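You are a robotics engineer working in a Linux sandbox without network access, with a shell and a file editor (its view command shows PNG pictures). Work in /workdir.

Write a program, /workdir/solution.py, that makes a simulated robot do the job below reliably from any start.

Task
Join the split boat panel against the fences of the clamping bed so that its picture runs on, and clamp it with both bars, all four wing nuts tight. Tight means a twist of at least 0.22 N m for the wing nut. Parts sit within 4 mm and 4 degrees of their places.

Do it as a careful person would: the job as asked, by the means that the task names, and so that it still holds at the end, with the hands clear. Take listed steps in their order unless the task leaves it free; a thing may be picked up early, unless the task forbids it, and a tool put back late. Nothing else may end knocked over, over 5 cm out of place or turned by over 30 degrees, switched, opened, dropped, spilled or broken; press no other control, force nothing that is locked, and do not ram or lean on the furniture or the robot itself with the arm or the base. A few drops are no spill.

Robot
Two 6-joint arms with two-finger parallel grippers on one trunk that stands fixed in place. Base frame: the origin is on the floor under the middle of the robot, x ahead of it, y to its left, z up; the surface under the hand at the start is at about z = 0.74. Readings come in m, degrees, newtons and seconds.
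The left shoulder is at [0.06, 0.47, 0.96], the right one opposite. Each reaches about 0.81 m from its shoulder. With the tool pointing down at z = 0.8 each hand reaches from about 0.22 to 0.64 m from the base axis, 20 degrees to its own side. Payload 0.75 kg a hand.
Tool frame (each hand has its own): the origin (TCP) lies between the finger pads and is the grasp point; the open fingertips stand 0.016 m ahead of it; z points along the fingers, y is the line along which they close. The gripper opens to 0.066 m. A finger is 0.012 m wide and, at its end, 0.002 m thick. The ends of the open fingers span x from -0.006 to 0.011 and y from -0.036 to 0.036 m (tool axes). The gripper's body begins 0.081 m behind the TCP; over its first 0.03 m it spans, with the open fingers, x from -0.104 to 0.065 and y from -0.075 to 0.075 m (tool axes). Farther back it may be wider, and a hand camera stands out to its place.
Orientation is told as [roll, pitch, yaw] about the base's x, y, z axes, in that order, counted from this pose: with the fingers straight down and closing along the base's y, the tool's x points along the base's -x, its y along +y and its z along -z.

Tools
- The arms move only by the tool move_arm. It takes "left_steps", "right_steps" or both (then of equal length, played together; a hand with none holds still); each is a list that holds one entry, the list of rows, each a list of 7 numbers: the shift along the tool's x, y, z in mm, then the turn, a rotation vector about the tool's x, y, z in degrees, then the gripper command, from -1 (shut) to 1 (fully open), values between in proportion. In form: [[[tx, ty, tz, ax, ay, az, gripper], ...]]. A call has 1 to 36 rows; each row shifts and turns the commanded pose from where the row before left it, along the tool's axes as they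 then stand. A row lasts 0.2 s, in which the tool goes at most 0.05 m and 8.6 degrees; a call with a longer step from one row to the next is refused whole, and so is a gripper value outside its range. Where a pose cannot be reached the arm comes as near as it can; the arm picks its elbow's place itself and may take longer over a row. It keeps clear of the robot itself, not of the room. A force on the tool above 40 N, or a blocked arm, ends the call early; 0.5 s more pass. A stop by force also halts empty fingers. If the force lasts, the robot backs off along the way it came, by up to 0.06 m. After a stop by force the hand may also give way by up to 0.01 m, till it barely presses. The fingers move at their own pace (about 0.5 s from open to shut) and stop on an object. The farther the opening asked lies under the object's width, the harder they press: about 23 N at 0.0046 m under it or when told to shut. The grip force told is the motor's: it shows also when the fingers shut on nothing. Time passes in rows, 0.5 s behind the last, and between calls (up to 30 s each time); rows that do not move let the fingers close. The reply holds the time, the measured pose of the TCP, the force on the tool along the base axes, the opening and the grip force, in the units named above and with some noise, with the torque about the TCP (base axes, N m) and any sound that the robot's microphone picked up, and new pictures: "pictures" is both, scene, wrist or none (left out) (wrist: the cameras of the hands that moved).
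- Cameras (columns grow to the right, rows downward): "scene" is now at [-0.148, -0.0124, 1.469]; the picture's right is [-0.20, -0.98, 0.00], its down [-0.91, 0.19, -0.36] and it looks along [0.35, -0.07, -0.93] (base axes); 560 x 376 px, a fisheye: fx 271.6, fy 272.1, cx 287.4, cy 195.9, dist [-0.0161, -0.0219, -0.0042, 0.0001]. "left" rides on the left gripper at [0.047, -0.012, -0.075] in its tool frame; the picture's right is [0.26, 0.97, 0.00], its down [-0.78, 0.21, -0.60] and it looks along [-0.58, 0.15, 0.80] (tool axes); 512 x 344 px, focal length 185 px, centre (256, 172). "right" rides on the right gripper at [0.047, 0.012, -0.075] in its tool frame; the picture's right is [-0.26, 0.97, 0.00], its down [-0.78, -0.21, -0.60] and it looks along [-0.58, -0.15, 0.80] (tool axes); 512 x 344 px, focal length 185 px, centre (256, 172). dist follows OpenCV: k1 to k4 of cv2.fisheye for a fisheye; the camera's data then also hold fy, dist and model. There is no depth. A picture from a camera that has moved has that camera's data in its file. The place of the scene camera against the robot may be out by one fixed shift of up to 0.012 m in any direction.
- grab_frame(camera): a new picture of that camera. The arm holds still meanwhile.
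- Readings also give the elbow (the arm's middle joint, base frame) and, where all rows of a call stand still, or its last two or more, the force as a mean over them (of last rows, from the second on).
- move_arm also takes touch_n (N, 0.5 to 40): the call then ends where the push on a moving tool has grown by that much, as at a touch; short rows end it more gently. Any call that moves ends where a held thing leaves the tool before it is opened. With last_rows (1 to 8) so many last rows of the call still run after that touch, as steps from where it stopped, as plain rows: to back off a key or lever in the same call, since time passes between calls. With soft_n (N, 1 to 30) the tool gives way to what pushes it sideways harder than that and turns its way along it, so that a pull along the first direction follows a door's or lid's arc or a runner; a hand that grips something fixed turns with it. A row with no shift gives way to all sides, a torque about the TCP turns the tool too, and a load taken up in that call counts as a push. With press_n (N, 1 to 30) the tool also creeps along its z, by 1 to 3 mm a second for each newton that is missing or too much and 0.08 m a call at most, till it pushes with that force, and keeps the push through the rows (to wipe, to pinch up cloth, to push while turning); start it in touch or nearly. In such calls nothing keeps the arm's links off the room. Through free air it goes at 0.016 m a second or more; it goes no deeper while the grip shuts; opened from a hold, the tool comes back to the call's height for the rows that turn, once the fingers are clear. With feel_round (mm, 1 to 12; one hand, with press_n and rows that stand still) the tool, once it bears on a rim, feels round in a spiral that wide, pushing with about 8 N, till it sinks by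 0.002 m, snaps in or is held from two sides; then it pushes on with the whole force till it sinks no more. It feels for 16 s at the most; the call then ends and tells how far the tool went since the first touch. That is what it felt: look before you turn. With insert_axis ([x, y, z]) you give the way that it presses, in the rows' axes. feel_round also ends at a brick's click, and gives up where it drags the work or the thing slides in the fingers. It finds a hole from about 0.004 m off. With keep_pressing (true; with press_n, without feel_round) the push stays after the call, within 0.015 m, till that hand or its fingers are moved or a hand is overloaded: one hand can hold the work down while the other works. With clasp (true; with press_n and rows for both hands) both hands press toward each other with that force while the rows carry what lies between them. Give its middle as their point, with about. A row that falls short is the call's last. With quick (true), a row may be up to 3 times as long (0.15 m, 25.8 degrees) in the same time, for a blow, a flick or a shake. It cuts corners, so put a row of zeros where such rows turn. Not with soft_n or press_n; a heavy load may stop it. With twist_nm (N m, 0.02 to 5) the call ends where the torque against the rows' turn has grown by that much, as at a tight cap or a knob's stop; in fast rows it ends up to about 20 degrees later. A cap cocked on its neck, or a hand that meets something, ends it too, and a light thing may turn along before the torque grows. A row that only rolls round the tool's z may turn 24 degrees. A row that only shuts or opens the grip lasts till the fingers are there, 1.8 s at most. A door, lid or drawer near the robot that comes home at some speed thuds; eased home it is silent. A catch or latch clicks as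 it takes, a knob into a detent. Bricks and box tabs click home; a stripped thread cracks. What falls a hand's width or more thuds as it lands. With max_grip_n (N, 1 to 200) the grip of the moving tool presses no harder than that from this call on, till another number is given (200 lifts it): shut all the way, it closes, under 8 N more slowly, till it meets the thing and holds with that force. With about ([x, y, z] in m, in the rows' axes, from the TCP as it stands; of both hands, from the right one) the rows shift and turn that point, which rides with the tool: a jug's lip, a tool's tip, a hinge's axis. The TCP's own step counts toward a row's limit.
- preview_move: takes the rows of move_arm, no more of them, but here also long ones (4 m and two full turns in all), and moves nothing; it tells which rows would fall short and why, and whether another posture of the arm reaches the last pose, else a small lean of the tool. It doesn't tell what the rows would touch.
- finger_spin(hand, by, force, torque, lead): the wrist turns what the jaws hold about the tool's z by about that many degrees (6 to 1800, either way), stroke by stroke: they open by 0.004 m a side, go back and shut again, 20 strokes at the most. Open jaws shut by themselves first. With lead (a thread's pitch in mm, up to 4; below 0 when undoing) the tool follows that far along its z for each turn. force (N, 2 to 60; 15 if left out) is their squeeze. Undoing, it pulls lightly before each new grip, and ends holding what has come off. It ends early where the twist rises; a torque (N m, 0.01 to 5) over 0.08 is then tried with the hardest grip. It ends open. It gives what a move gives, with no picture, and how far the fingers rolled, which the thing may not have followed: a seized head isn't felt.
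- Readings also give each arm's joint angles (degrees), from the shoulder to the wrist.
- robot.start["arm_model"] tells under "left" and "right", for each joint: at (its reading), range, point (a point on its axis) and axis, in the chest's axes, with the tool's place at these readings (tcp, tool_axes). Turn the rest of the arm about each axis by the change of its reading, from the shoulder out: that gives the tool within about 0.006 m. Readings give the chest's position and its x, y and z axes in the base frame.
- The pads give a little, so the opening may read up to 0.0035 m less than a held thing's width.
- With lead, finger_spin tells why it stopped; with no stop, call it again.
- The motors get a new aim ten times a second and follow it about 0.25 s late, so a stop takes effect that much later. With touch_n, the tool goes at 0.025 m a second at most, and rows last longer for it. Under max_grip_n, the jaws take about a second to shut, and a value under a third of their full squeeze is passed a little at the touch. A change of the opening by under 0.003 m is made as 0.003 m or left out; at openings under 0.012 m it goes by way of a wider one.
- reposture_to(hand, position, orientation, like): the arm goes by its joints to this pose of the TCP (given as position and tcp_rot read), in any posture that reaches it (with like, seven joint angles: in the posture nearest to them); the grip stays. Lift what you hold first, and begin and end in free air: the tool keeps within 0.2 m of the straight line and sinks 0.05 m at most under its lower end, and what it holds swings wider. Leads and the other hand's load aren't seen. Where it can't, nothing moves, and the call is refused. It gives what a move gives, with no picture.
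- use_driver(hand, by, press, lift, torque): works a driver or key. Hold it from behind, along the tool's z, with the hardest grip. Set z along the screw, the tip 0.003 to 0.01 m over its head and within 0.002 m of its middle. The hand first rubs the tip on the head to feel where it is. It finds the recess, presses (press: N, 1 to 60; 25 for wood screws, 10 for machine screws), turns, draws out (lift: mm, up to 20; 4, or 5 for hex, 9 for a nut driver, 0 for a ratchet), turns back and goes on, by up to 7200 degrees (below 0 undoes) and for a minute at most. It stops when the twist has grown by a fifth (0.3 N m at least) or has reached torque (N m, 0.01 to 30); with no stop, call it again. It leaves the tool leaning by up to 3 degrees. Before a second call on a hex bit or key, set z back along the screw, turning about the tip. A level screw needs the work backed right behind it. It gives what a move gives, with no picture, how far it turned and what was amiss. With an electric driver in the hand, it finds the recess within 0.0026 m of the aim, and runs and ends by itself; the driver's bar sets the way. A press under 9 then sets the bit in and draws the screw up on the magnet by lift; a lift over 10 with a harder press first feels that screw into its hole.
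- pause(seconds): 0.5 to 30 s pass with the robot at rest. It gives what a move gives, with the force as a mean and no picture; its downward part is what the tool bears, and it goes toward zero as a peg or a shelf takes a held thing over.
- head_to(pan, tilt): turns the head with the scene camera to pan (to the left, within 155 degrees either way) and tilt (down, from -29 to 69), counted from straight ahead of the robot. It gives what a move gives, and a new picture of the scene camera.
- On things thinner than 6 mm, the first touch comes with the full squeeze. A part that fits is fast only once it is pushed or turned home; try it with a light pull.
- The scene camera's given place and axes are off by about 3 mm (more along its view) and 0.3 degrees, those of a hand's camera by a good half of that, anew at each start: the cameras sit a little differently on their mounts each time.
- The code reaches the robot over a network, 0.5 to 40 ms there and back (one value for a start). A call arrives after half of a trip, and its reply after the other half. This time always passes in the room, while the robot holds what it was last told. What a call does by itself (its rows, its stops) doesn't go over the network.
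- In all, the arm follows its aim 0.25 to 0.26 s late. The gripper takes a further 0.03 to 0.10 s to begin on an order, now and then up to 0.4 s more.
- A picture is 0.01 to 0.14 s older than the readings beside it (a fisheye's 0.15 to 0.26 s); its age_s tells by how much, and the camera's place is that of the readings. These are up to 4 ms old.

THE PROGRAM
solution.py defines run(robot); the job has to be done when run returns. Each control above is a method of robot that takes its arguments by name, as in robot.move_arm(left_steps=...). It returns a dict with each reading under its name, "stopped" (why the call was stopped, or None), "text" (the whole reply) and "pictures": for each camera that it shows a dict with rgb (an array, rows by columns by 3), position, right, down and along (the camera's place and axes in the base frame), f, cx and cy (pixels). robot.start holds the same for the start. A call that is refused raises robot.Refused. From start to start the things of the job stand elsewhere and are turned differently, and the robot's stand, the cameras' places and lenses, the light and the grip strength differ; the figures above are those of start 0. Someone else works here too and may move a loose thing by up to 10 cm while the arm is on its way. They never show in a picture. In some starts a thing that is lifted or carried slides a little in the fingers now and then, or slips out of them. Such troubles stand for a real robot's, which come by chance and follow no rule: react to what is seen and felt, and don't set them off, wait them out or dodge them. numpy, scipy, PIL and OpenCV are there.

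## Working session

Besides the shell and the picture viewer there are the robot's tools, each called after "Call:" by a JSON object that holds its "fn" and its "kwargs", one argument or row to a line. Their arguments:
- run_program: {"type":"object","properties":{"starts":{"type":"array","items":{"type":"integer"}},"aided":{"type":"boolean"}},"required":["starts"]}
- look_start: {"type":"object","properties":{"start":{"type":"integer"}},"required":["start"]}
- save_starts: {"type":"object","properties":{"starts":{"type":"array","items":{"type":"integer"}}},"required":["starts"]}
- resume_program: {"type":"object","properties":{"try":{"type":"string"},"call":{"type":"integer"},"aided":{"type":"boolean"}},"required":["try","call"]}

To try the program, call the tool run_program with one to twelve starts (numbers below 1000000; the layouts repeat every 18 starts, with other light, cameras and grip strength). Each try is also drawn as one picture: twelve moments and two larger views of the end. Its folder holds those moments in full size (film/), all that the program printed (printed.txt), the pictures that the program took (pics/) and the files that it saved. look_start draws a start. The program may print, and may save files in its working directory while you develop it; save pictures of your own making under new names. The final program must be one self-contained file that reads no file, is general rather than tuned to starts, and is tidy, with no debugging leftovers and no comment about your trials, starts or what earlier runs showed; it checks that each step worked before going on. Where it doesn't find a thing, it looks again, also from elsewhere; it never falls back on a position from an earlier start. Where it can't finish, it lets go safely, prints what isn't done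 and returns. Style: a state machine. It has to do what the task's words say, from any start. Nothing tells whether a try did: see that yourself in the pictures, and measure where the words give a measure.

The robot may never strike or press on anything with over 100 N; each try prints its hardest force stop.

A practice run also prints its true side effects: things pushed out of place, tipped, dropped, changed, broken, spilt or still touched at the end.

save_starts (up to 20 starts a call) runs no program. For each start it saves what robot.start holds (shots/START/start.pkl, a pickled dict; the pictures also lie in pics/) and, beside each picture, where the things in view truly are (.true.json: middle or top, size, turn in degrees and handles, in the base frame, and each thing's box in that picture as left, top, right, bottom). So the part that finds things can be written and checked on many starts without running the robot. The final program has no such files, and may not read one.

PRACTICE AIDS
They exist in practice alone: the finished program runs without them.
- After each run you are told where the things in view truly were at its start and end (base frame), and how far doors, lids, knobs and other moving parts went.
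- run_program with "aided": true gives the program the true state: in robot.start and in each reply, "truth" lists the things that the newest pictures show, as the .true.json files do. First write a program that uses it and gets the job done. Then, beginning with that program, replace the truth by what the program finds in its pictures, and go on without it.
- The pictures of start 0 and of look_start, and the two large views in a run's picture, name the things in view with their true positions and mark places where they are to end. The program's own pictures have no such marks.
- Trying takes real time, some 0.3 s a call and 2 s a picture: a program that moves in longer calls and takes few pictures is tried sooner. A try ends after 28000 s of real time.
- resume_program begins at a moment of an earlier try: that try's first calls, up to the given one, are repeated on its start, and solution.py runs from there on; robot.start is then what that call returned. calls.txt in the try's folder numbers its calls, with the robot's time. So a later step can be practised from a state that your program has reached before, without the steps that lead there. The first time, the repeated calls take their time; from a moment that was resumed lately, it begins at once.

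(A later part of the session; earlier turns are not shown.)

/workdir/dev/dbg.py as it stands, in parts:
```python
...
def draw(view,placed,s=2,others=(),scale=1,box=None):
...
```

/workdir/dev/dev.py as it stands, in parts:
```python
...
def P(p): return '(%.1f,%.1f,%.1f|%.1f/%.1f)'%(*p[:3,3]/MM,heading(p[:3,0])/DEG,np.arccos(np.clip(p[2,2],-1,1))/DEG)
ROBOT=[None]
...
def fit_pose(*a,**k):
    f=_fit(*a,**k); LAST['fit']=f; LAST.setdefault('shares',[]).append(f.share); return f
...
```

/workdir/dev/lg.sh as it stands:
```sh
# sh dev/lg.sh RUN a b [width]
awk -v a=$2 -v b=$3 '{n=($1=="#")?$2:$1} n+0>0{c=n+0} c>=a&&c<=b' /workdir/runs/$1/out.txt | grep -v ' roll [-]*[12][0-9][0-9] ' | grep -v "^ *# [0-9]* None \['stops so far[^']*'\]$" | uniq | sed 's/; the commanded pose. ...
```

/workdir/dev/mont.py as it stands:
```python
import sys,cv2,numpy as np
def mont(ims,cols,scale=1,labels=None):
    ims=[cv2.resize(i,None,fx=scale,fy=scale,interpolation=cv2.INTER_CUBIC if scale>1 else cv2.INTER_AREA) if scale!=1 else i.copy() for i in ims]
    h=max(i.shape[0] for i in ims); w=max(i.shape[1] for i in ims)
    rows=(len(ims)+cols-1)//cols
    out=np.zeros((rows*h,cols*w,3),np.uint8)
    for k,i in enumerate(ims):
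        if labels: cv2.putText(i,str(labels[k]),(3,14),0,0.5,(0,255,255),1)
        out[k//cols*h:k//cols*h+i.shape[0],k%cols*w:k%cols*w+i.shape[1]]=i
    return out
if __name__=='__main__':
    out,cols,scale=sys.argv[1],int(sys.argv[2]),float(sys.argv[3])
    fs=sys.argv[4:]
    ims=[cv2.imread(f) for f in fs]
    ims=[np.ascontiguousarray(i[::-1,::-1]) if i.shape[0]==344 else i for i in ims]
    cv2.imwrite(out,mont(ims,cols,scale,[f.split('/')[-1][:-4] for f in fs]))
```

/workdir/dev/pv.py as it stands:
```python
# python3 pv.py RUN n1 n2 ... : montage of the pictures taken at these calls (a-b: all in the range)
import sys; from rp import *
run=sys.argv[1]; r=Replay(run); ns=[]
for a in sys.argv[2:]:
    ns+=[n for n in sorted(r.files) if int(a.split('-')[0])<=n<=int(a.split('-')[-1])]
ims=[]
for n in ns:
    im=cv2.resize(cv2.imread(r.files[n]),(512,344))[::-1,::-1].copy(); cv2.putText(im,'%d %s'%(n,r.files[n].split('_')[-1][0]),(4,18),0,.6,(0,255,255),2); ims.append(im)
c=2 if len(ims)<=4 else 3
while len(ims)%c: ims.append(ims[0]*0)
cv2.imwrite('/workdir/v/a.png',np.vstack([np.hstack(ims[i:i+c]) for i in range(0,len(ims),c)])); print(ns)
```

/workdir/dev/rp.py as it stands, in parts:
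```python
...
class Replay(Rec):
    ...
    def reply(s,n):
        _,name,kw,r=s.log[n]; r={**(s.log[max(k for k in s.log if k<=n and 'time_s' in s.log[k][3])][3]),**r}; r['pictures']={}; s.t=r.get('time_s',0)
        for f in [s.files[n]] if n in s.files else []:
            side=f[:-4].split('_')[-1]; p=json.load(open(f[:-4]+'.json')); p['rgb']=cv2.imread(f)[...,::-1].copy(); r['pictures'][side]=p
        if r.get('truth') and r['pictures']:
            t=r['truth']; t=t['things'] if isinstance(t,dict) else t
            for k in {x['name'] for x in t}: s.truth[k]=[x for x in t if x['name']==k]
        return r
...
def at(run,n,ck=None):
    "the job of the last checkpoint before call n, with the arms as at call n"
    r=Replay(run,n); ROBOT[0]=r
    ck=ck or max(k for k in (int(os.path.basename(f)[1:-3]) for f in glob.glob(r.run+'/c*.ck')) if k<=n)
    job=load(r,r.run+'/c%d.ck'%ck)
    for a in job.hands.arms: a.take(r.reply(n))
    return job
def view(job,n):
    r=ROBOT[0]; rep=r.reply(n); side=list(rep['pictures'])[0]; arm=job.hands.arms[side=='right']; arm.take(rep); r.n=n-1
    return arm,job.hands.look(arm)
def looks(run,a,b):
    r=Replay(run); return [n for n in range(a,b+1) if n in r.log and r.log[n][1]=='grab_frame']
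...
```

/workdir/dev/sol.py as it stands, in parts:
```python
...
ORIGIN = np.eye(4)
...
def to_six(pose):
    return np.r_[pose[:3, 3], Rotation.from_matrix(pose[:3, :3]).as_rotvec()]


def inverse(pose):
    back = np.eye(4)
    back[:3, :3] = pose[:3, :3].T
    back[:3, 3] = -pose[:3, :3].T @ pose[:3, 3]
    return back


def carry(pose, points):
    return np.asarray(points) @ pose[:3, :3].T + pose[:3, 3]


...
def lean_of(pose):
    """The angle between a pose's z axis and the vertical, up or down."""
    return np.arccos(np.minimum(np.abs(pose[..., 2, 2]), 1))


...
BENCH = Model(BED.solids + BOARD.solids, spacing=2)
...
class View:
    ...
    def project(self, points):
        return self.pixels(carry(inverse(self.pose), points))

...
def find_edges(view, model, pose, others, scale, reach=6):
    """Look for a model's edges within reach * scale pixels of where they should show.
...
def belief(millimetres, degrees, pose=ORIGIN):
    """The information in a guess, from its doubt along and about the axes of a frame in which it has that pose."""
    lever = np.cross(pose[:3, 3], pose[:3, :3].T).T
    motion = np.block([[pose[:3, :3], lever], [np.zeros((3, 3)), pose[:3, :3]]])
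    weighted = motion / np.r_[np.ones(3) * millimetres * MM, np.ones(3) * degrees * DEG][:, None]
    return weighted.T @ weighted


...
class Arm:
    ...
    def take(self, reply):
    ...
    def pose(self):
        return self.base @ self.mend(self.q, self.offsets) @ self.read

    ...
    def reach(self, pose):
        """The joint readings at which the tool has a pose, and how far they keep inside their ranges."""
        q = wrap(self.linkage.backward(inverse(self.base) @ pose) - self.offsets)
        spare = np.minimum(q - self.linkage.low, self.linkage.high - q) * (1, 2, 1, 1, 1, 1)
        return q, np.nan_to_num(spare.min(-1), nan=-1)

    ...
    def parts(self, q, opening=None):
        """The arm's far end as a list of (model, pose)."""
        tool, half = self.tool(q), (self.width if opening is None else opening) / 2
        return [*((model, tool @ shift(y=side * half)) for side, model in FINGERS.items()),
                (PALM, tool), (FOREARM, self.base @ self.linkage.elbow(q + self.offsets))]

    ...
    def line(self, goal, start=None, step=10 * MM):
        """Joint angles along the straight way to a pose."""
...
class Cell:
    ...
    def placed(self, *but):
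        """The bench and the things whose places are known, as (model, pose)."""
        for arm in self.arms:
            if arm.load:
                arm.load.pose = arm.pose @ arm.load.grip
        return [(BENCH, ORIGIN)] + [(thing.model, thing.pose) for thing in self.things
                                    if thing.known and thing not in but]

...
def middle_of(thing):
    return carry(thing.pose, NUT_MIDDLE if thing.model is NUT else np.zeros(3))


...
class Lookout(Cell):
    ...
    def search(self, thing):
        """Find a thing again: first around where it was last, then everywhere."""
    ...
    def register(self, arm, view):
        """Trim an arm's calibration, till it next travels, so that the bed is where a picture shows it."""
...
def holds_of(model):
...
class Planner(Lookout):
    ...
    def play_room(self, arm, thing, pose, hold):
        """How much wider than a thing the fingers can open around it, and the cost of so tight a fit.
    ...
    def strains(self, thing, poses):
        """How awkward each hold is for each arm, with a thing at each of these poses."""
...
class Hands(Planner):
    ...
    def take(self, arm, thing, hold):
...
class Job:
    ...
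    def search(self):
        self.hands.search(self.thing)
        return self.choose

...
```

```bash
cd /workdir; sh dev/lg.sh 049_start118 696 740 250 | grep -v "settle\|register\|aimed" | sed 's/TRUE (56,115,7[34]|7[0-9]\/0)/TRUE/; s/(-54,115.*//' | cut -c1-170 | head -36; echo ...; sh dev/lg.sh 049_start118 876 900 250 | grep -v "settle\|register\|aimed" | sed 's/TRUE (56,115,7[34]|7[0-9]\/0)/TRUE/; s/(-54,115.*//' | cut -c1-170 | head -16
```

```text
 697 1232 grip change [-0.03 -0.1 -0.42 0.14 0.16 -0.49] s0.76 n105 w 17.3 (54.6,-115.5,75.8|60.3/0.2) TRUE (56,-115,85|-120/0) 
 702 1238 dip from [ 56.13 -114.65 73.01] asked 63.0 got [ 55.83 -115.15 72.11] F [-10.3 -7.3 7.7] w 17.3
 703 1240 guide asked (55.8,-115.1,69.1|-0.2/0.2) got (56.2,-115.4,72.3|-0.1/0.3) F [12.7 8.3 -3.2] tw 0.02
 704 1241 dip from [ 56.18 -115.38 72.25] asked 79.3 got [ 57.19 -114.59 80.05] F [ 3.8 2.1 -4.9] w 17.3
 706 1244 grip change [ 0.2 0.04 -0.11 0.06 0.59 0.31] s0.80 n110 w 17.3 (54.3,-115.4,76.9|59.3/0.6) TRUE (56,-114,85|-120/0) 
 711 1250 dip from [ 58.76 -113.2 76.59] asked 63.0 got [ 58.97 -113.93 73.29] F [-10.7 -8.3 9.1] w 17.3
 712 1252 guide asked (59.0,-113.9,70.3|0.2/0.5) got (59.8,-113.8,73.3|0.6/0.8) F [ 2.2 1.1 -3.8] tw 0.03
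 713 1253 dip from [ 59.77 -113.83 73.34] asked 80.3 got [ 60.22 -113.23 80.34] F [ 5. 3.9 -5.1] w 17.3
 715 1256 grip change [-0.1 -0.2 0.28 0.29 0.03 -0.18] s0.82 n113 w 17.3 (55.6,-114.7,75.4|60.3/0.4) TRUE (58,-114,83|-120/0) 
 720 1261 dip from [ 55.01 -113.46 75.85] asked 63.0 got [ 55.05 -114.34 73.84] F [-4.5 -2.4 10.7] w 17.3
 721 1264 guide asked (55.1,-114.3,70.8|0.0/0.1) got (56.3,-115.4,73.7|-0.1/0.1) F [14. 9. -1.6] tw 0.02
 722 1265 dip from [ 56.34 -115.35 73.65] asked 80.7 got [ 57.86 -113.64 82.24] F [13. 10.5 -2.5] w 17.3
 724 1268 grip change [ 0.52 -0.03 -0.58 -0.01 0.27 -0.04] s0.78 n108 w 17.3 (55.0,-115.6,76.1|59.5/0.3) TRUE (58,-114,82|-120/0) 
 729 1273 dip from [ 57.6 -111.82 76.23] asked 63.0 got [ 57.72 -112.39 74.53] F [-2.7 -1.4 11.6] w 17.3
 730 1276 guide asked (57.7,-112.4,71.5|-0.1/0.7) got (58.4,-113.4,74.1|0.0/0.8) F [13.1 8.2 -3. ] tw -0.03
 731 1277 dip from [ 58.4 -113.38 74.11] asked 81.1 got [ 59.98 -112.13 83.31] F [13.5 9.4 -2. ] w 17.3
 733 1279 grip change [-0.66 -0.07 0.64 -0.25 3.17 -0.62] s0.77 n101 w 17.3 (55.3,-115.5,74.6|60.2/3.4) TRUE (58,-114,81|-120/4) 
 738 1285 dip from [ 56. -115.22 74.88] asked 63.0 got [ 57.48 -114.09 73.97] F [-9.7 -8.2 9.2] w 17.3
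 739 1288 guide asked (57.5,-114.1,71.0|-0.3/2.9) got (59.7,-114.2,74.1|-0.5/2.1) F [-12.4 -10.5 3.1] tw -0.00
 740 1289 dip from [ 59.73 -114.17 74.06] asked 81.1 got [ 61.5 -111.99 84.65] F [-0.9 -0.6 -6. ] w 17.3
...
 881 1486 grip change [-0.58 -0.07 -0.69 -0.02 -0.18 -0.49] s0.81 n111 w 17.3 (53.5,-116.8,88.4|60.3/0.1) TRUE (55,115,74|78/0) (54,-116,98|60/1) (-55,115,72|150/0) (-56,
 883 1487 grip change [ 0.41 0.26 0.14 0.09 0.14 -0.21] s0.82 n114 w 17.3 (53.2,-116.1,74.5|60.6/0.5) TRUE (55,115,74|78/0) (54,-115,83|60/0) (-55,115,72|150/0) (-56,-115
 888 1493 dip from [ 56.28 -113.65 73.03] asked 63.0 got [ 56.1 -114.45 72.23] F [-2.2 -2.3 10.7] w 17.3
 889 1495 guide asked (56.1,-114.4,69.2|-0.2/0.3) got (56.8,-113.5,72.1|-0.5/0.4) F [ 9.1 6.7 -3.3] tw 0.10
 890 1496 dip from [ 56.77 -113.46 72.09] asked 79.1 got [ 58.44 -111.9 79.1 ] F [12.3 9.9 -2. ] w 17.3
 892 1499 grip change [-0.27 -0.11 -0.1 -0.05 0.13 0.27] s0.74 n100 w 17.3 (55.4,-113.9,75.5|59.1/0.2) TRUE (55,115,74|78/0) (56,-113,84|59/1) (-55,115,72|150/0) (-55,-11
 897 1504 dip from [ 57.71 -113.77 75.96] asked 63.0 got [ 58.52 -113.9 72.75] F [ 0.9 2. 11.5] w 17.3
 898 1507 guide asked (58.5,-113.9,69.7|-0.0/0.8) got (60.2,-113.9,72.7|-0.1/1.1) F [14.5 10.7 -1.7] tw 0.03
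 899 1508 dip from [ 60.18 -113.9 72.66] asked 79.7 got [ 61.84 -113.12 80.66] F [12. 9.8 -3.3] w 17.3
```

```bash
cd /workdir; sh dev/lg.sh 049_start118 695 735 250 | grep "register" | cut -c1-100;  sh dev/lg.sh 049_start118 900 945 250 | grep -v "settle\|aimed" | sed 's/TRUE (5[56],115,7[34]|7[0-9]\/0)/TRUE/; s/(-5[45],115.*//' | cut -c1-150 | head -24; cd dev; cat > /tmp/s.py <<'E'
import re,glob,numpy as np,collections
res=[]
for f in sorted(glob.glob('/workdir/runs/04[6-9]_*/out.txt')):
    taps=[]
    for l in open(f):
        m=re.search(r'dip from \[(.*?)\] asked 63.0 got \[(.*?)\].* w 1[678]',l)
        if m: taps.append([float(x) for x in m[2].split()])
        if ('let go' in l or 'Trouble' in l) and taps:
            res.append((f[14:26],len(taps),np.round(taps[-1][:2]),taps[-1][2],'Trouble' in l)); taps=[]
print(sorted(collections.Counter(r[1] for r in res).items()))
print(np.percentile([r[3] for r in res if not r[4]],[0,10,50,90,100]))
for r in res:
    if r[1]>4: print(r)
E
python3 - < /tmp/s.py
```

```text
 695 1231 register [ 0.5 0.53 -0.97 -0.05 -0.02 0.05] s0.85 n223
 697 1232 register [ 0.68 -0.05 -0.9 -0.18 -0.03 -0.11] s0.83 n206
 706 1244 register [ 0.07 0.09 -1.08 -0.03 -0.04 0.16] s0.86 n229
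 715 1256 register [ 0.22 -0.02 -0.91 0.01 -0.02 0.05] s0.85 n221
 724 1268 register [ 0.45 0.05 -0.47 0.03 -0.08 0.02] s0.85 n215
 733 1279 register [ 0.1 0.26 -0.52 0.02 -0.03 -0. ] s0.84 n212
 901 1510 register [-0.03 0.32 -0.82 -0.06 0. 0.03] s0.84 n210
 901 1510 grip change [-0.16 -0.02 0.47 0.03 0.01 -0.2 ] s0.78 n107 w 17.3 (55.5,-116.0,74.5|59.5/0.1) TRUE (56,-115,83|59/0) 
 906 1516 dip from [ 54.39 -114.49 72.01] asked 63.0 got [ 54.37 -114.91 70.91] F [-8.7 -6.7 7.9] w 17.3
 907 1518 guide asked (54.4,-114.9,67.9|0.1/0.4) got (55.0,-115.4,70.8|0.6/0.5) F [ 8. 6.5 -3.1] tw 0.14
 908 1520 dip from [ 54.98 -115.38 70.8 ] asked 77.8 got [ 55.01 -115.46 70.79] F [15.1 11.2 -8.5] w 17.3
 909 1521 dip from [ 55.01 -115.46 70.79] asked 70.8 got [ 55.01 -115.46 70.89] F [13.9 11.8 -6.7] w 17.3
 909 1521 let go (55.0,-115.5,70.9|0.1/0.5)
 913 1528 register [-1.25 0. 0.14 -0.06 0. 0.24] s0.49 n241
 913 1528 wings (55.4,-114.7,67.5|-2.6/0.5) s0.87 lean 0 right TRUE (55,-115,79|-2/0) 
[(1, 72), (2, 9), (3, 16), (4, 5), (5, 4), (6, 1), (13, 1), (14, 1), (17, 4)]
[63.87  66.318 68.99  70.398 72.34 ]
('046_start102', 6, array([-55., 117.]), 69.46, False)
('046_start93/', 5, array([-56., 114.]), 69.95, True)
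('048_start97/', 5, array([  55., -115.]), 69.47, False)
('049_start112', 5, array([  54., -116.]), 69.36, False)
('049_start117', 17, array([  58., -116.]), 70.67, True)
('049_start117', 17, array([  59., -116.]), 70.52, True)
('049_start117', 17, array([  57., -117.]), 71.94, True)
('049_start118', 5, array([ -55., -116.]), 69.2, False)
('049_start118', 17, array([  60., -115.]), 74.39, True)
('049_start120', 14, array([  54., -115.]), 69.03, False)
('049_start99/', 13, array([  54., -114.]), 71.86, False)
```

```bash
cd /workdir/dev; cat > /tmp/s.py <<'E'
import re,glob,numpy as np,collections
res=[]
for f in sorted(glob.glob('/workdir/runs/04[6-9]_*/out.txt')):
    if '117' in f: continue
    taps=[];regs=[]
    for l in open(f):
        m=re.search(r'dip from \[(.*?)\] asked 63.0 got \[(.*?)\].* w 1[678]',l)
        if m: taps.append([float(x) for x in m[2].split()]); 
        m=re.search(r'register \[(.*?)\]',l)
        if m: regs.append([float(x) for x in m[1].split()])
        if 'plan ' in l: regs=[]
        if ('let go' in l or 'Trouble' in l) and taps:
            res.append((f[14:26],int(l.split()[0]) if 'let go' in l else 0,np.array(taps),np.array(regs))); taps=[]
np.set_printoptions(precision=1,suppress=True,linewidth=200)
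for f,n,t,r in res:
    if len(t)>3: print(f,n,len(t),'first',t[0],'last',t[-1],'reg2',r[:2].sum(0)[:3],'all',r.sum(0)[:3])
import itertools
for sx,sy in itertools.product((-55,55),(115,-115)):
    R=[(t,r) for f,n,t,r in res if abs(t[0][0]-sx)<9 and abs(t[0][1]-sy)<9 and n]
    print(sx,sy,len(R),'taps',np.mean([len(t) for t,r in R]).round(1),'final',np.mean([t[-1] for t,r in R],0),np.std([t[-1] for t,r in R],0),'reg1',np.mean([r[0,:3] for t,r in R],0),np.std([r[0,:3] for t,r in R],0),'reg2',np.mean([r[1,:3] for t,r in R],0),np.std([r[1,:3] for t,r in R],0))
E
python3 - < /tmp/s.py
```

```text
046_start102 473 6 first [-54.2 113.8  70.9] last [-54.8 117.1  69.5] reg2 [ 0.8 -2.5  0.2] all [ 0.6 -2.5  0.1]
046_start93/ 0 5 first [-54.1 113.7  69.2] last [-55.7 113.5  70. ] reg2 [ 0.2 -1.4  1.5] all [ 1.3 -1.2  1.3]
046_start94/ 727 4 first [  57.1 -113.7   71.7] last [  55.4 -113.3   71.5] reg2 [ 2.  -0.8 -2.1] all [ 3.   0.4 -3.2]
046_start95/ 433 4 first [-55.2 114.2  68.2] last [-54.8 116.2  65.5] reg2 [1.8 0.3 2.2] all [2.1 0.5 2.5]
048_start100 580 4 first [ 53.5 114.7  71.7] last [ 55.7 115.6  69.9] reg2 [ 0.7  0.3 -0.3] all [ 0.3  1.  -0.1]
048_start101 449 4 first [-53.4 113.8  70.8] last [-54.6 115.8  69.1] reg2 [ 0.1 -0.3  0.1] all [ 0.  -0.4 -0. ]
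048_start97/ 778 5 first [  56.7 -115.8   70.5] last [  55.4 -115.2   69.5] reg2 [ 1.3  0.2 -0. ] all [ 1.3  0.1 -0.6]
049_start112 359 4 first [-53.6 114.   70.5] last [-55.5 116.5  68.9] reg2 [ 0.1 -0.5 -0. ] all [-0.1 -0.4 -0.5]
049_start112 723 5 first [  56.2 -114.4   72.4] last [  54.1 -115.5   69.4] reg2 [ 1.7 -0.6 -2.1] all [ 1.4  0.1 -0.4]
049_start118 473 5 first [ -53.9 -113.9   71.7] last [ -54.7 -116.5   69.2] reg2 [-0.3  0.4  0.3] all [-0.3  0.7  0.5]
049_start118 0 17 first [  55.8 -115.2   72.1] last [  60.  -115.3   74.4] reg2 [ 1.2  0.5 -1.9] all [ 3.2  2.1 -4.7]
049_start120 860 14 first [  56.3 -112.5   72. ] last [  53.6 -115.3   69. ] reg2 [ 0.9  0.3 -1.6] all [ 0.8  0.6 -0.6]
049_start99/ 981 13 first [  55.9 -114.1   72.1] last [  53.8 -114.2   71.9] reg2 [ 1.5 -0.1 -2.1] all [ 2.9  1.  -3.6]
-55 115 26 taps 1.8 final [-55.1 115.4  68.7] [0.7 0.7 1.6] reg1 [ 0.2 -0.7  0.5] [0.5 1.  0.8] reg2 [ 0.1 -0.1  0.3] [0.3 0.3 0.6]
-55 -115 27 taps 1.5 final [ -54.7 -114.9   69. ] [0.4 0.6 1. ] reg1 [0.4 0.6 0.3] [0.7 0.8 0.4] reg2 [-0.  -0.1  0. ] [0.2 0.2 0.2]
55 115 26 taps 1.4 final [ 55.9 115.4  68.1] [0.7 0.7 1.9] reg1 [-0.1 -0.1  0.7] [0.9 0.5 1. ] reg2 [-0.3  0.1  0.4] [0.5 0.5 0.9]
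55 -115 26 taps 2.8 final [  55.  -115.1   69.3] [0.8 0.6 1.1] reg1 [ 1.   0.1 -0.1] [1.4 0.8 0.5] reg2 [ 0.3 -0.  -0.4] [0.6 0.2 0.5]
```

```bash
cd /workdir/dev; cat dbg.py | head -60; cat > /tmp/s.py <<'E'
from rp import *
import dev; dev.VERBOSE=False
ims=[]
for run,n in(('049_start118',697),('049_start120',None)):
    if n is None: n=looks(run,740,760)[0]
    job=at(run,n); arm,v=view(job,n); h=job.hands
    for k in range(6): v=h.register(arm,v)
    print(n,to_six(arm.base@inverse(h.base))*[1e3,1e3,1e3,57,57,57])
    ims.append(draw(v,[(BENCH,ORIGIN)],h.placed()[1:]) if 0 else None)
    import pickle; pickle.dump((v.rgb,v.pose),open('/tmp/v%s.pkl'%run,'wb'))
E
python3 - < /tmp/s.py
```

```text
from sol import *
import sol, pickle, sys, glob, time
from mont import mont
np.set_printoptions(suppress=True,linewidth=200,precision=2)
def draw(view,placed,s=2,others=(),scale=1,box=None):
    im=cv2.resize(view.rgb[...,::-1],None,fx=s,fy=s,interpolation=cv2.INTER_CUBIC)
    for k,(m,p) in enumerate(placed):
        e=find_edges(view,m,p,[*placed[:k],*placed[k+1:],*others],scale,3); uv=view.project(carry(p,e.points))
        good=(e.quality>0.3)&(np.linalg.norm(uv-e.pixels,axis=1)<1.2*scale)
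        for a,g in zip(uv,good): cv2.circle(im,tuple((a*s*8-4).astype(int)),7,(0,255,0) if g else (255,0,255),-1,cv2.LINE_AA,3)
    if box is not None:
        c,r=box; x0=int(max(0,c[0]-r)*s); y0=int(max(0,c[1]-r)*s); im=im[y0:y0+int(2*r*s),x0:x0+int(2*r*s)]
    return im
def render(view,placed):
    h,w=view.free.shape; px=np.stack(np.meshgrid(np.arange(w)+.5,np.arange(h)+.5),-1)
    d,c,k=cast(placed,view.pose[:3,3],view.rays(px)); return d.reshape(h,w),c.reshape(h,w,3),k.reshape(h,w)
def sfm_views(run):
    import t4
    V,_=t4.views(run); out=[]
    for v in V:
        w=View(dict(rgb=v['rgb'],right=v['R'][:,0],down=v['R'][:,1],along=v['R'][:,2],position=v['c'],f=v['f'],cx=v['cx'],cy=v['cy']))
        w.free=~v['mask']; w.read=w.pose.copy(); w.true=frame(v['RR'].T,v['C']); w.side=v['h']; w.st=v['st']; out.append(w)
    return out
 697  1232   register [ 0.72  0.45 -0.86 -0.16 -0.06 -0.06] s0.76 n202
 697  1232   register [ 0.15  0.09 -1.19 -0.03 -0.04  0.13] s0.78 n222
 697  1232   register [ 0.37  0.04 -1.   -0.01 -0.05  0.04] s0.77 n222
 697  1232   register [ 0.34  0.05 -0.85 -0.01 -0.05  0.01] s0.77 n224
 697  1232   register [ 0.31  0.04 -0.69 -0.03 -0.05 -0.01] s0.77 n223
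 697  1232   register [ 0.26  0.04 -0.55 -0.03 -0.05 -0.02] s0.77 n222
697 [-0.65 -0.15  5.13  0.27  0.3  -0.08]
 743  1281   register [ 0.41  0.13 -0.76 -0.06 -0.03  0.07] s0.73 n205
 743  1281   register [ 0.24  0.03 -0.63 -0.05 -0.    0.01] s0.73 n205
 743  1281   register [ 0.24  0.02 -0.6  -0.05 -0.02 -0.01] s0.73 n205
 743  1281   register [ 0.01  0.04 -0.57  0.02 -0.02  0.1 ] s0.73 n217
 743  1281   register [ 0.19  0.02 -0.41  0.01 -0.02  0.01] s0.72 n217
 743  1281   register [ 0.14  0.02 -0.31 -0.01 -0.03 -0.01] s0.73 n217
743 [-0.34 -0.06  3.28  0.14  0.12 -0.17]
```

```bash
cd /workdir/dev; cat > /tmp/s.py <<'E'
from rp import *
import dev; dev.VERBOSE=False
run,n='049_start118',697
job=at(run,n); arm,v=view(job,n); h=job.hands
fit=sol.fit_pose([v],BENCH,ORIGIN,belief((1.5,1.5,.1),.3),h.placed()[1:]); print(to_six(fit.pose)*[1e3,1e3,1e3,57,57,57],fit.share)
s=3; im=cv2.resize(v.rgb[...,::-1],None,fx=s,fy=s,interpolation=cv2.INTER_CUBIC)
e=find_edges(v,BENCH,fit.pose,h.placed()[1:],1,3); uv=v.project(carry(fit.pose,e.points))
for a,b,q in zip(uv,e.pixels,e.quality):
    if q>.3: cv2.line(im,tuple((a*s*8).astype(int)),tuple(((a+(b-a)*8)*s*8).astype(int)),(0,255,0),1,cv2.LINE_AA,3)
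    cv2.circle(im,tuple((a*s*8).astype(int)),8,(0,0,255),-1,cv2.LINE_AA,3)
cv2.imwrite('/workdir/v/a.png',im[::-1,::-1])
E
python3 - < /tmp/s.py
```

```text
[ 0.36  0.4  -0.   -0.12  0.01 -0.05] 0.7574506768516667
```

View /workdir/v/a.png

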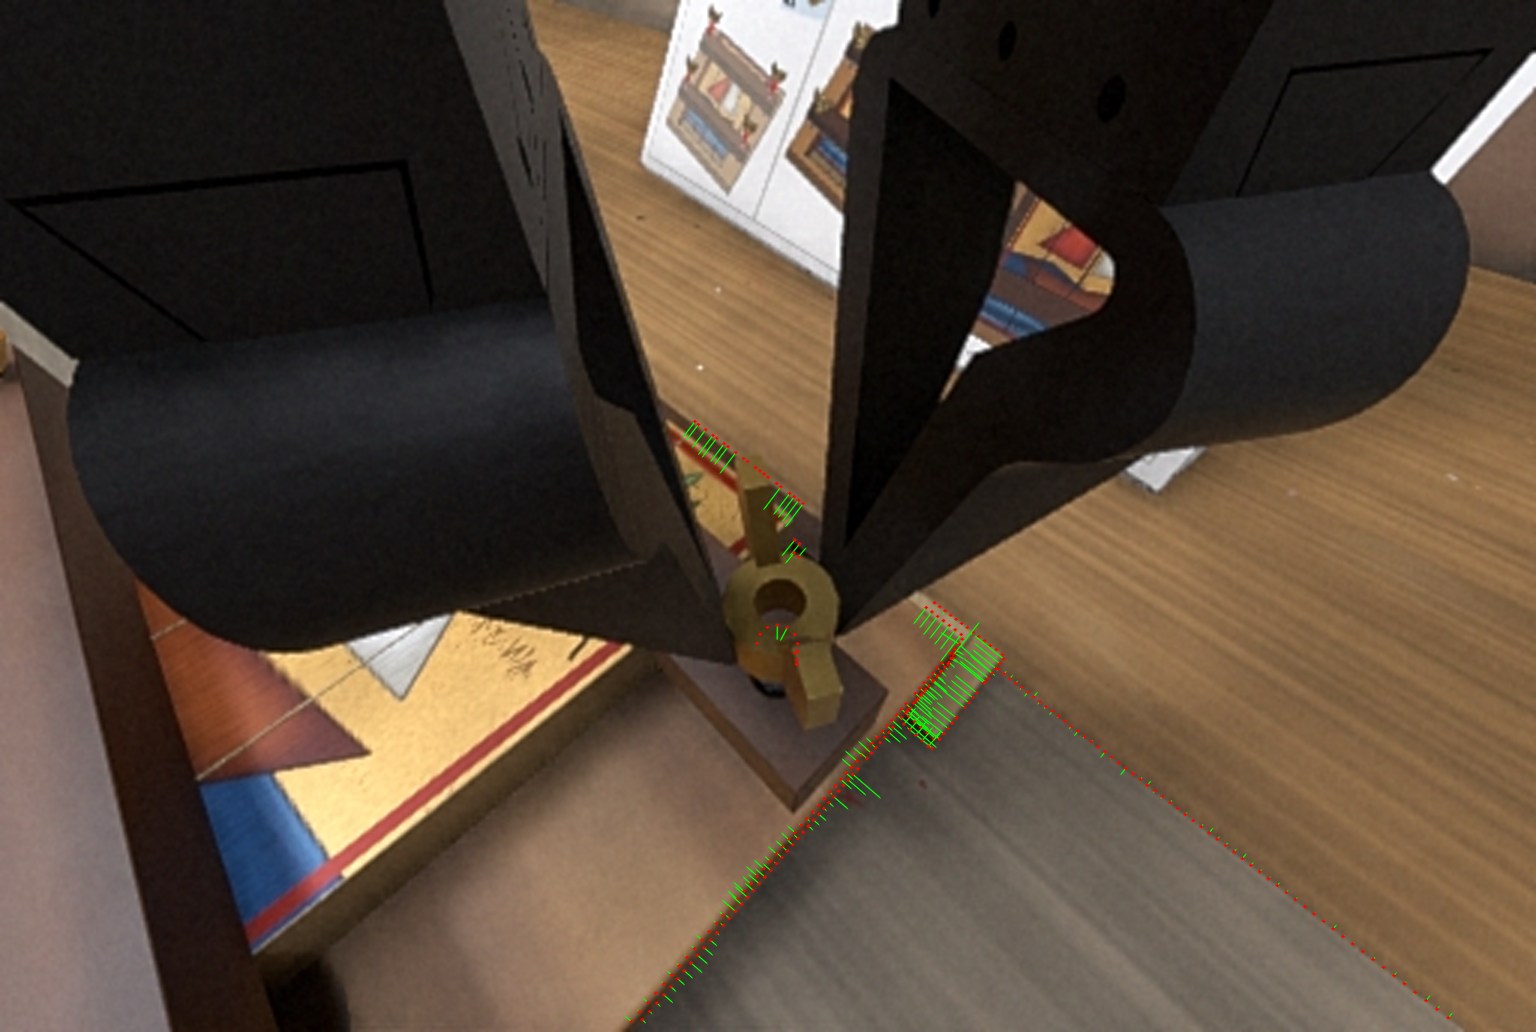

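```bash
cd /workdir/dev; cat > /tmp/s.py <<'E'
from rp import *
import dev; dev.VERBOSE=False
run,n='049_start99',628
job=at(run,n); h=job.hands
t=[x for x in job.nuts if x.pose[1,3]>.3][0]; print(P(t.pose),t.known,(inverse(h.base)@t.pose)[:3,3])
arm=h.arms[0]; holds=holds_of(NUT)
for si,skew in enumerate(NUT_SKEWS):
    s=h.strains(t,[t.pose@skew])[0,0]
    for k in np.flatnonzero(np.isfinite(s)):
        hold=replace(holds[k],skew=skew); print(si,k,'w%d'%(hold.width/MM),'lean %d'%(lean_of(t.pose@hold.onset)/DEG),'%.1f'%s[k],h.play_room(arm,t,t.pose,hold),arm.reach(t.pose@hold.onset)[0]/DEG)
E
python3 - < /tmp/s.py | head -30; grep -n "identify" ../runs/049_start99/out.txt | head -1 | cut -c1-420;  python3 pv.py 049_start99 611 613 628
```

```text
(271.3,431.2,-4.1|167.8/89.3) True [0.74 0.33 0.75]
0 87 w11 lean 40 1.3 (0, inf) [10.32 62.45 53.95  5.19 21.92 -7.66]
0 109 w11 lean 40 1.3 (0, inf) [10.32 61.57 55.23  5.25 21.52 -7.72]
1 85 w11 lean 50 2.5 (0, inf) [ 15.39  61.72  61.3  -62.1   17.06  73.65]
1 86 w11 lean 40 1.0 (0, inf) [  14.68   63.29   53.37  -27.35   26.48 -140.8 ]
1 87 w11 lean 40 1.4 (0, inf) [ 14.47  64.12  50.53 -25.34  28.15  36.81]
1 107 w11 lean 50 2.5 (0, inf) [ 15.41  60.88  62.62 -63.45  16.88  75.08]
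1 108 w11 lean 40 1.0 (0, inf) [  14.69   62.4    54.68  -27.77   26.12 -140.32]
1 109 w11 lean 40 1.4 (0, inf) [ 14.48  63.18  51.92 -25.73  27.75  37.27]
2 85 w11 lean 50 2.3 (0, inf) [  5.08  62.46  59.48  65.14  20.59 -81.46]
2 86 w11 lean 40 1.1 (0, inf) [  5.99  64.08  51.54  33.91  29.17 129.4 ]
2 87 w11 lean 40 1.6 (0, inf) [  6.25  64.92  48.68  31.96  30.78 -48.2 ]
2 107 w11 lean 50 2.3 (0, inf) [  5.05  61.6   60.83  66.29  20.4  -82.71]
2 108 w11 lean 40 1.0 (0, inf) [  5.97  63.16  52.9   34.33  28.8  128.9 ]
2 109 w11 lean 40 1.5 (0, inf) [  6.23  63.96  50.12  32.37  30.37 -48.7 ]
3 86 w11 lean 46 1.7 (0, inf) [  3.44  65.17  52.38  53.56  31.49 139.58]
3 87 w11 lean 46 2.1 (0, inf) [  3.32  66.21  49.16  51.05  32.97 -37.49]
3 107 w11 lean 54 2.7 (0, inf) [  3.93  62.1   62.71  83.83  21.73 -70.13]
3 108 w11 lean 46 1.6 (0, inf) [  3.4   64.26  53.74  54.13  31.23 138.88]
3 109 w11 lean 46 2.0 (0, inf) [  3.29  65.25  50.61  51.63  32.66 -38.21]
4 87 w11 lean 39 1.3 (0, inf) [ 7.12 64.43 49.31 25.33 29.17  1.6 ]
4 109 w11 lean 39 1.2 (0, inf) [ 7.1  63.48 50.73 25.68 28.75  1.2 ]
6 86 w11 lean 46 1.4 (0, inf) [  17.19   64.     55.17  -50.25   27.76 -147.49]
6 87 w11 lean 46 1.9 (0, inf) [ 17.36  64.9   52.22 -47.51  29.16  29.46]
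6 107 w11 lean 55 2.9 (0, inf) [ 16.45  61.29  64.78 -84.95  18.29  66.51]
6 108 w11 lean 46 1.4 (0, inf) [  17.21   63.12   56.46  -50.87   27.53 -146.77]
6 109 w11 lean 46 1.9 (0, inf) [ 17.39  63.99  53.59 -48.12  28.89  30.18]
8 86 w11 lean 39 1.1 (0, inf) [ 13.21  62.78  53.72 -18.62  25.17 166.76]
8 87 w11 lean 39 1.4 (0, inf) [ 13.6   63.81  50.76 -17.76  27.11 -14.02]
8 108 w11 lean 39 1.1 (0, inf) [ 13.22  61.89  55.02 -18.93  24.79 167.11]
7:  65   120 identify sun(5.8,-284.5,11.2|0.1/1.0) red(4.9,211.2,8.6|0.1/0.2) whi(5.0,-205.4,10.2|0.1/0.8) spr(65.6,325.0,8.3|5.9/0.4) cla(-165.0,137.1,10.3|78.2/0.3) cla(-155.5,-160.1,9.5|90.0/1.3) win(-9.9,-346.9,9.6|36.2/90.5) win(-64.4,410.7,-4.3|-122.2/90.1) win(93.8,418.7,-3.4|177.8/90.8) win(-122.2,-366.7,9.3|-104.4/90.3)
[611, 613, 628]
```

View /workdir/v/a.png

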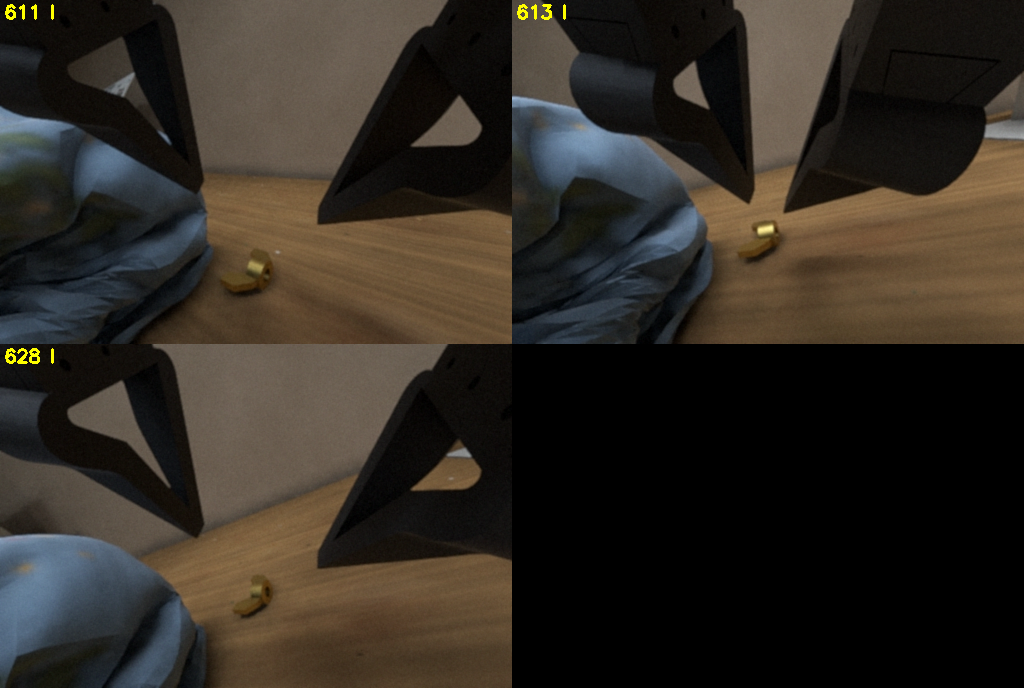

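```bash
cd /workdir/dev; sh lg.sh 049_start99 613 617 150; cat > /tmp/s.py <<'E'
from rp import *
import dev; dev.VERBOSE=False
run,n='049_start99',613
job=at(run,n); h=job.hands; arm=h.arms[0]; r=ROBOT[0]
t=[x for x in job.nuts if x.pose[1,3]>.3][0]
for k in range(613,619):
    arm.take(r.reply(k)); print(k,carry(arm.pose,PAD)/MM,carry(arm.pose,FINGERTIPS)/MM,'w',arm.width/MM,arm.force, 'nut in tool',carry(inverse(arm.pose),middle_of(t))/MM)
print(r.log[613][3]['truth'] if 0 else [(x['name'],x['centre'],x.get('size')) for x in r.log[613][3]['truth']])
job=at(run,628); h=job.hands; t=[x for x in job.nuts if x.pose[1,3]>.3][0]; arm=h.arms[0]; holds=holds_of(NUT)
for si,k in((0,87),(1,86),(2,86),(3,86),(4,87),(6,86),(8,86)):
    hold=replace(holds[k],skew=NUT_SKEWS[si]); tool=t.pose@hold.onset
    print(si,k,[round(float(s.gap(carry(inverse(h.table)@tool,PALM.skin)).min()/MM)) for s in SURROUNDS.solids],[round(float(min(s.gap(carry(inverse(h.table)@p,m.skin)).min() for m,p in arm.parts(arm.reach(tool)[0],.018)[:2])/MM)) for s in SURROUNDS.solids])
E
python3 - < /tmp/s.py | cut -c1-400
```

```text
 613 1072 track wing nut (239.6,427.5,-3.5|-179.0/89.5) s0.71 n77 TRUE (253,432,-3|180/90) (-58,-113,72|52/0) (-52,117,72|30/0) (-139,-360,9|-106/90)
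 614 1074 settle [-1.73 -0.34 -0.33] 0.5
Trouble: the fingers did not close on the wing nut as they should.
 617 1078 recover s0.71 n77
613 [206.78 416.11  34.99] [212.73 416.56  34.2 ] w 18.2 [16.7 -8.8 -7.7] nut in tool [ 6.5   1.94 65.13]
614 [225.69 426.58   9.46] [231.64 427.04   8.67] w 18.2 [-16.3   5.    6.5] nut in tool [ 3.36  3.89 31.89]
615 [242.25 430.5    2.31] [248.21 430.98   1.57] w 18.599999999999998 [-18.3   5.8   9.5] nut in tool [10.9   3.82 14.98]
616 [242.09 431.48  -1.55] [248.04 431.96  -2.3 ] w 0.0 [-1.6 -0.4  5.1] nut in tool [ 8.25  4.57 12.1 ]
617 [241.95 431.88  -1.68] [247.91 432.35  -2.45] w 17.3 [-3.4  0.9  2.6] nut in tool [ 7.97  4.26 11.96]
618 [221.08 420.52  18.95] [227.03 421.01  18.18] w 17.9 [18.1 -7.3 -8.3] nut in tool [ 6.86  5.5  43.4 ]
[('sun piece', [0.466, -0.038, 0.782], [0.048, 0.19, 0.02]), ('red sail piece', [0.465, -0.076, 0.782], [0.055, 0.19, 0.02]), ('white sail piece', [0.464, -0.12, 0.782], [0.05, 0.19, 0.02]), ('sprig piece', [0.463, -0.159, 0.782], [0.047, 0.19, 0.02]), ('clamping bar', [0.52, -0.1, 0.802], [0.266, 0.026, 0.02]), ('clamping bar', [0.41, -0.097, 0.802], [0.266, 0.026, 0.02]), ('wing nut', [0.718, 0.
0 87 [29, 86, -41] [2, 93, -9]
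1 86 [19, 74, -22] [2, 84, 4]
2 86 [20, 100, -57] [2, 104, -22]
3 86 [9, 101, -54] [-1, 111, -26]
4 87 [31, 84, -50] [-1, 102, -12]
6 86 [8, 60, -16] [-1, 70, 4]
8 86 [29, 66, -46] [-1, 81, -3]
```

```bash
cd /workdir/dev; grep -n "force" ../runs/049_start114/out.txt | cut -c1-200 | head; sh lg.sh 049_start114 350 380 170 | grep -v "settle\|register"; sh lg.sh 049_start112 186 194 170 | grep -v "settle\|register"; sh lg.sh 049_start96 612 620 170 | grep -v "settle\|register"
```

```text
161:   # 296 stopped in row 5 (left hand): the force on the tool passed its limit at 40 N (the readings are from after the stop); the commanded pose is now the measured one ['stops so far: 1, the hard
 356 551 hauled right [ 4.37 -1.29 0.73] lean 9
 356 551 bench moved (-97.4,-2.0,1.2|-0.4/0.2) s0.74 n132 now [430.57 -45.16] [0.522, -0.044, 0.786]
 361 557 bench moved (-0.3,1.5,-0.0|0.6/0.1) s0.58 n268 now [430.25 -43.68] [0.424, -0.045, 0.786]
 363 559 track sun piece (-0.1,64.7,30.0|0.1/0.0) s0.69 n193 TRUE (1,61,30|-90/0)
 363 559 track red sail piece (-0.4,22.6,30.0|-0.4/0.0) s0.65 n170 TRUE (1,24,30|-90/0)
 363 559 track white sail piece (-0.0,-20.2,30.0|0.2/0.0) s0.60 n102 TRUE (1,-19,30|-90/0)
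 363 559 track sprig piece (0.4,-61.2,30.0|-0.1/0.0) s0.70 n95 TRUE (1,-58,30|-90/0)
 367 570 fits (-154.3,-159.9,8.9|90.1/0.3) s0.95 w1.16 (-154.2,-159.8,7.6|91.8/90.1) s0.33 w0.66
 367 570 identify cla(-154.3,-159.9,8.9|90.1/0.3)
 367 570 plan clamping bar (-154.3,-159.9,8.9|90.1/0.3) 4.6 r w26 9>9 (55.0,0.0,79.0|-90.0/0.0)
 369 582 track clamping bar (-154.1,-158.9,10.2|90.1/0.9) s0.95 n306 TRUE (-54,0,50|-90/0) (-152,-161,10|-90/0)
Trouble: the bed is not where it should be.
 375 593 recover s0.23 n46
 379 602 let go (-34.9,-175.3,10.3|0.1/0.1)
 187 356 track clamping bar (-186.3,214.6,9.0|108.2/11.8) s0.75 n240 TRUE (-187,215,9|108/12) (-156,-161,10|-90/0)
Trouble: no clear way for the left arm.
 191 361 recover s0.75 n240
 613 1127 track wing nut (0.2,329.3,1.6|60.2/0.1) s0.96 n131 TRUE (-8,329,12|-118/0) (-53,-116,72|-110/0) (-57,114,72|150/0) (7,-410,-2|-120/87)
 # 618 stopped in row 7 (left hand): the held thing left the tool
Trouble: the left arm was held up on its way.
 618 1134 recover s0.96 n131
```

```bash
cd /workdir/dev; sh lg.sh 049_start114 278 300 170 | grep -v "settle\|register\|aimed\|roll"; sh lg.sh 049_start112 180 191 170 | grep -v "register";  python3 pv.py 049_start114 375 295
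```

```text
 278 467 dip from [-55.87 1.49 58.66] asked 60.0 got [-55.2 1.26 61.77] F [ 14.6 -14.2 -4.8] w 25.2
 280 467 grip change [ 0.88 -0.53 -0.8 0.41 3.76 0.04] s0.84 n320 w 25.2 (-54.7,0.5,73.0|-89.7/3.4) TRUE (-55,1,72|-90/3) (-156,-160,10|-90/0)
 281 469 guide asked (-55.0,0.0,91.0|-90.0/0.0) got (-54.7,0.2,88.1|-89.9/0.2) F [-13.9 15.9 -0.9] tw 0.01
 284 470 grip change [-0.59 0.06 0.07 0.04 0.02 0.06] s0.80 n297 w 25.2 (-57.0,1.0,84.9|-90.2/0.2) TRUE (-57,1,84|-90/1) (-156,-160,10|-90/0)
 289 475 dip from [-56.6 -0.89 72.12] asked 63.0 got [-56.39 1.82 61.16] F [-14.2 15.4 0.5] w 25.2
 293 480 dip from [-56.75 2.13 57.51] asked 60.0 got [-56.57 1.99 60.82] F [ 16.6 -17.6 -4.3] w 25.2
 295 480 grip change [ 0.18 0.04 0.26 0.36 -1.42 0.42] s0.80 n291 w 25.2 (-56.1,0.7,71.1|-89.9/2.1) TRUE (-55,0,70|-90/3) (-155,-161,10|-90/0)
 # 296 stopped in row 5 (left hand): the force on the tool passed its limit at 40 N (the readings are from after the stop)
 296 482 guide asked (-55.0,0.0,91.0|-90.0/0.0) got (-56.5,0.9,71.7|-90.0/1.2) F [ 2.1 -1.6 -1.7] tw 0.07
 297 484 guide asked (-55.0,0.0,91.0|-90.0/0.0) got (-56.8,0.8,84.1|-90.0/0.6) F [ 17.5 -18.7 -4.4] tw 0.06
 185 344 fits (-186.9,215.3,8.9|108.1/11.9) s0.70 w1.08 (-187.9,214.2,10.8|108.0/76.6) s0.40 w0.71
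 185 344 identify cla(-186.9,215.3,8.9|108.1/11.9)
 185 344 plan clamping bar (-156.0,-159.7,10.4|90.0/2.1) 4.2 r w26 2>0 (-55.0,0.0,79.0|90.0/0.0)
 185 344 plan clamping bar (-186.9,215.3,8.9|108.1/11.9) 6.1 l skew w26 6>10 (-55.0,0.0,79.0|-90.0/0.0)
 187 356 track clamping bar (-186.3,214.6,9.0|108.2/11.8) s0.75 n240 TRUE (-187,215,9|108/12) (-156,-161,10|-90/0)
 188 357 settle [ 0.82 -1.43 0.76] 0.2
 189 359 settle [ 0.66 -0.96 -0.29] 0.1
Trouble: no clear way for the left arm.
 191 361 recover s0.75 n240
[375, 295]
```

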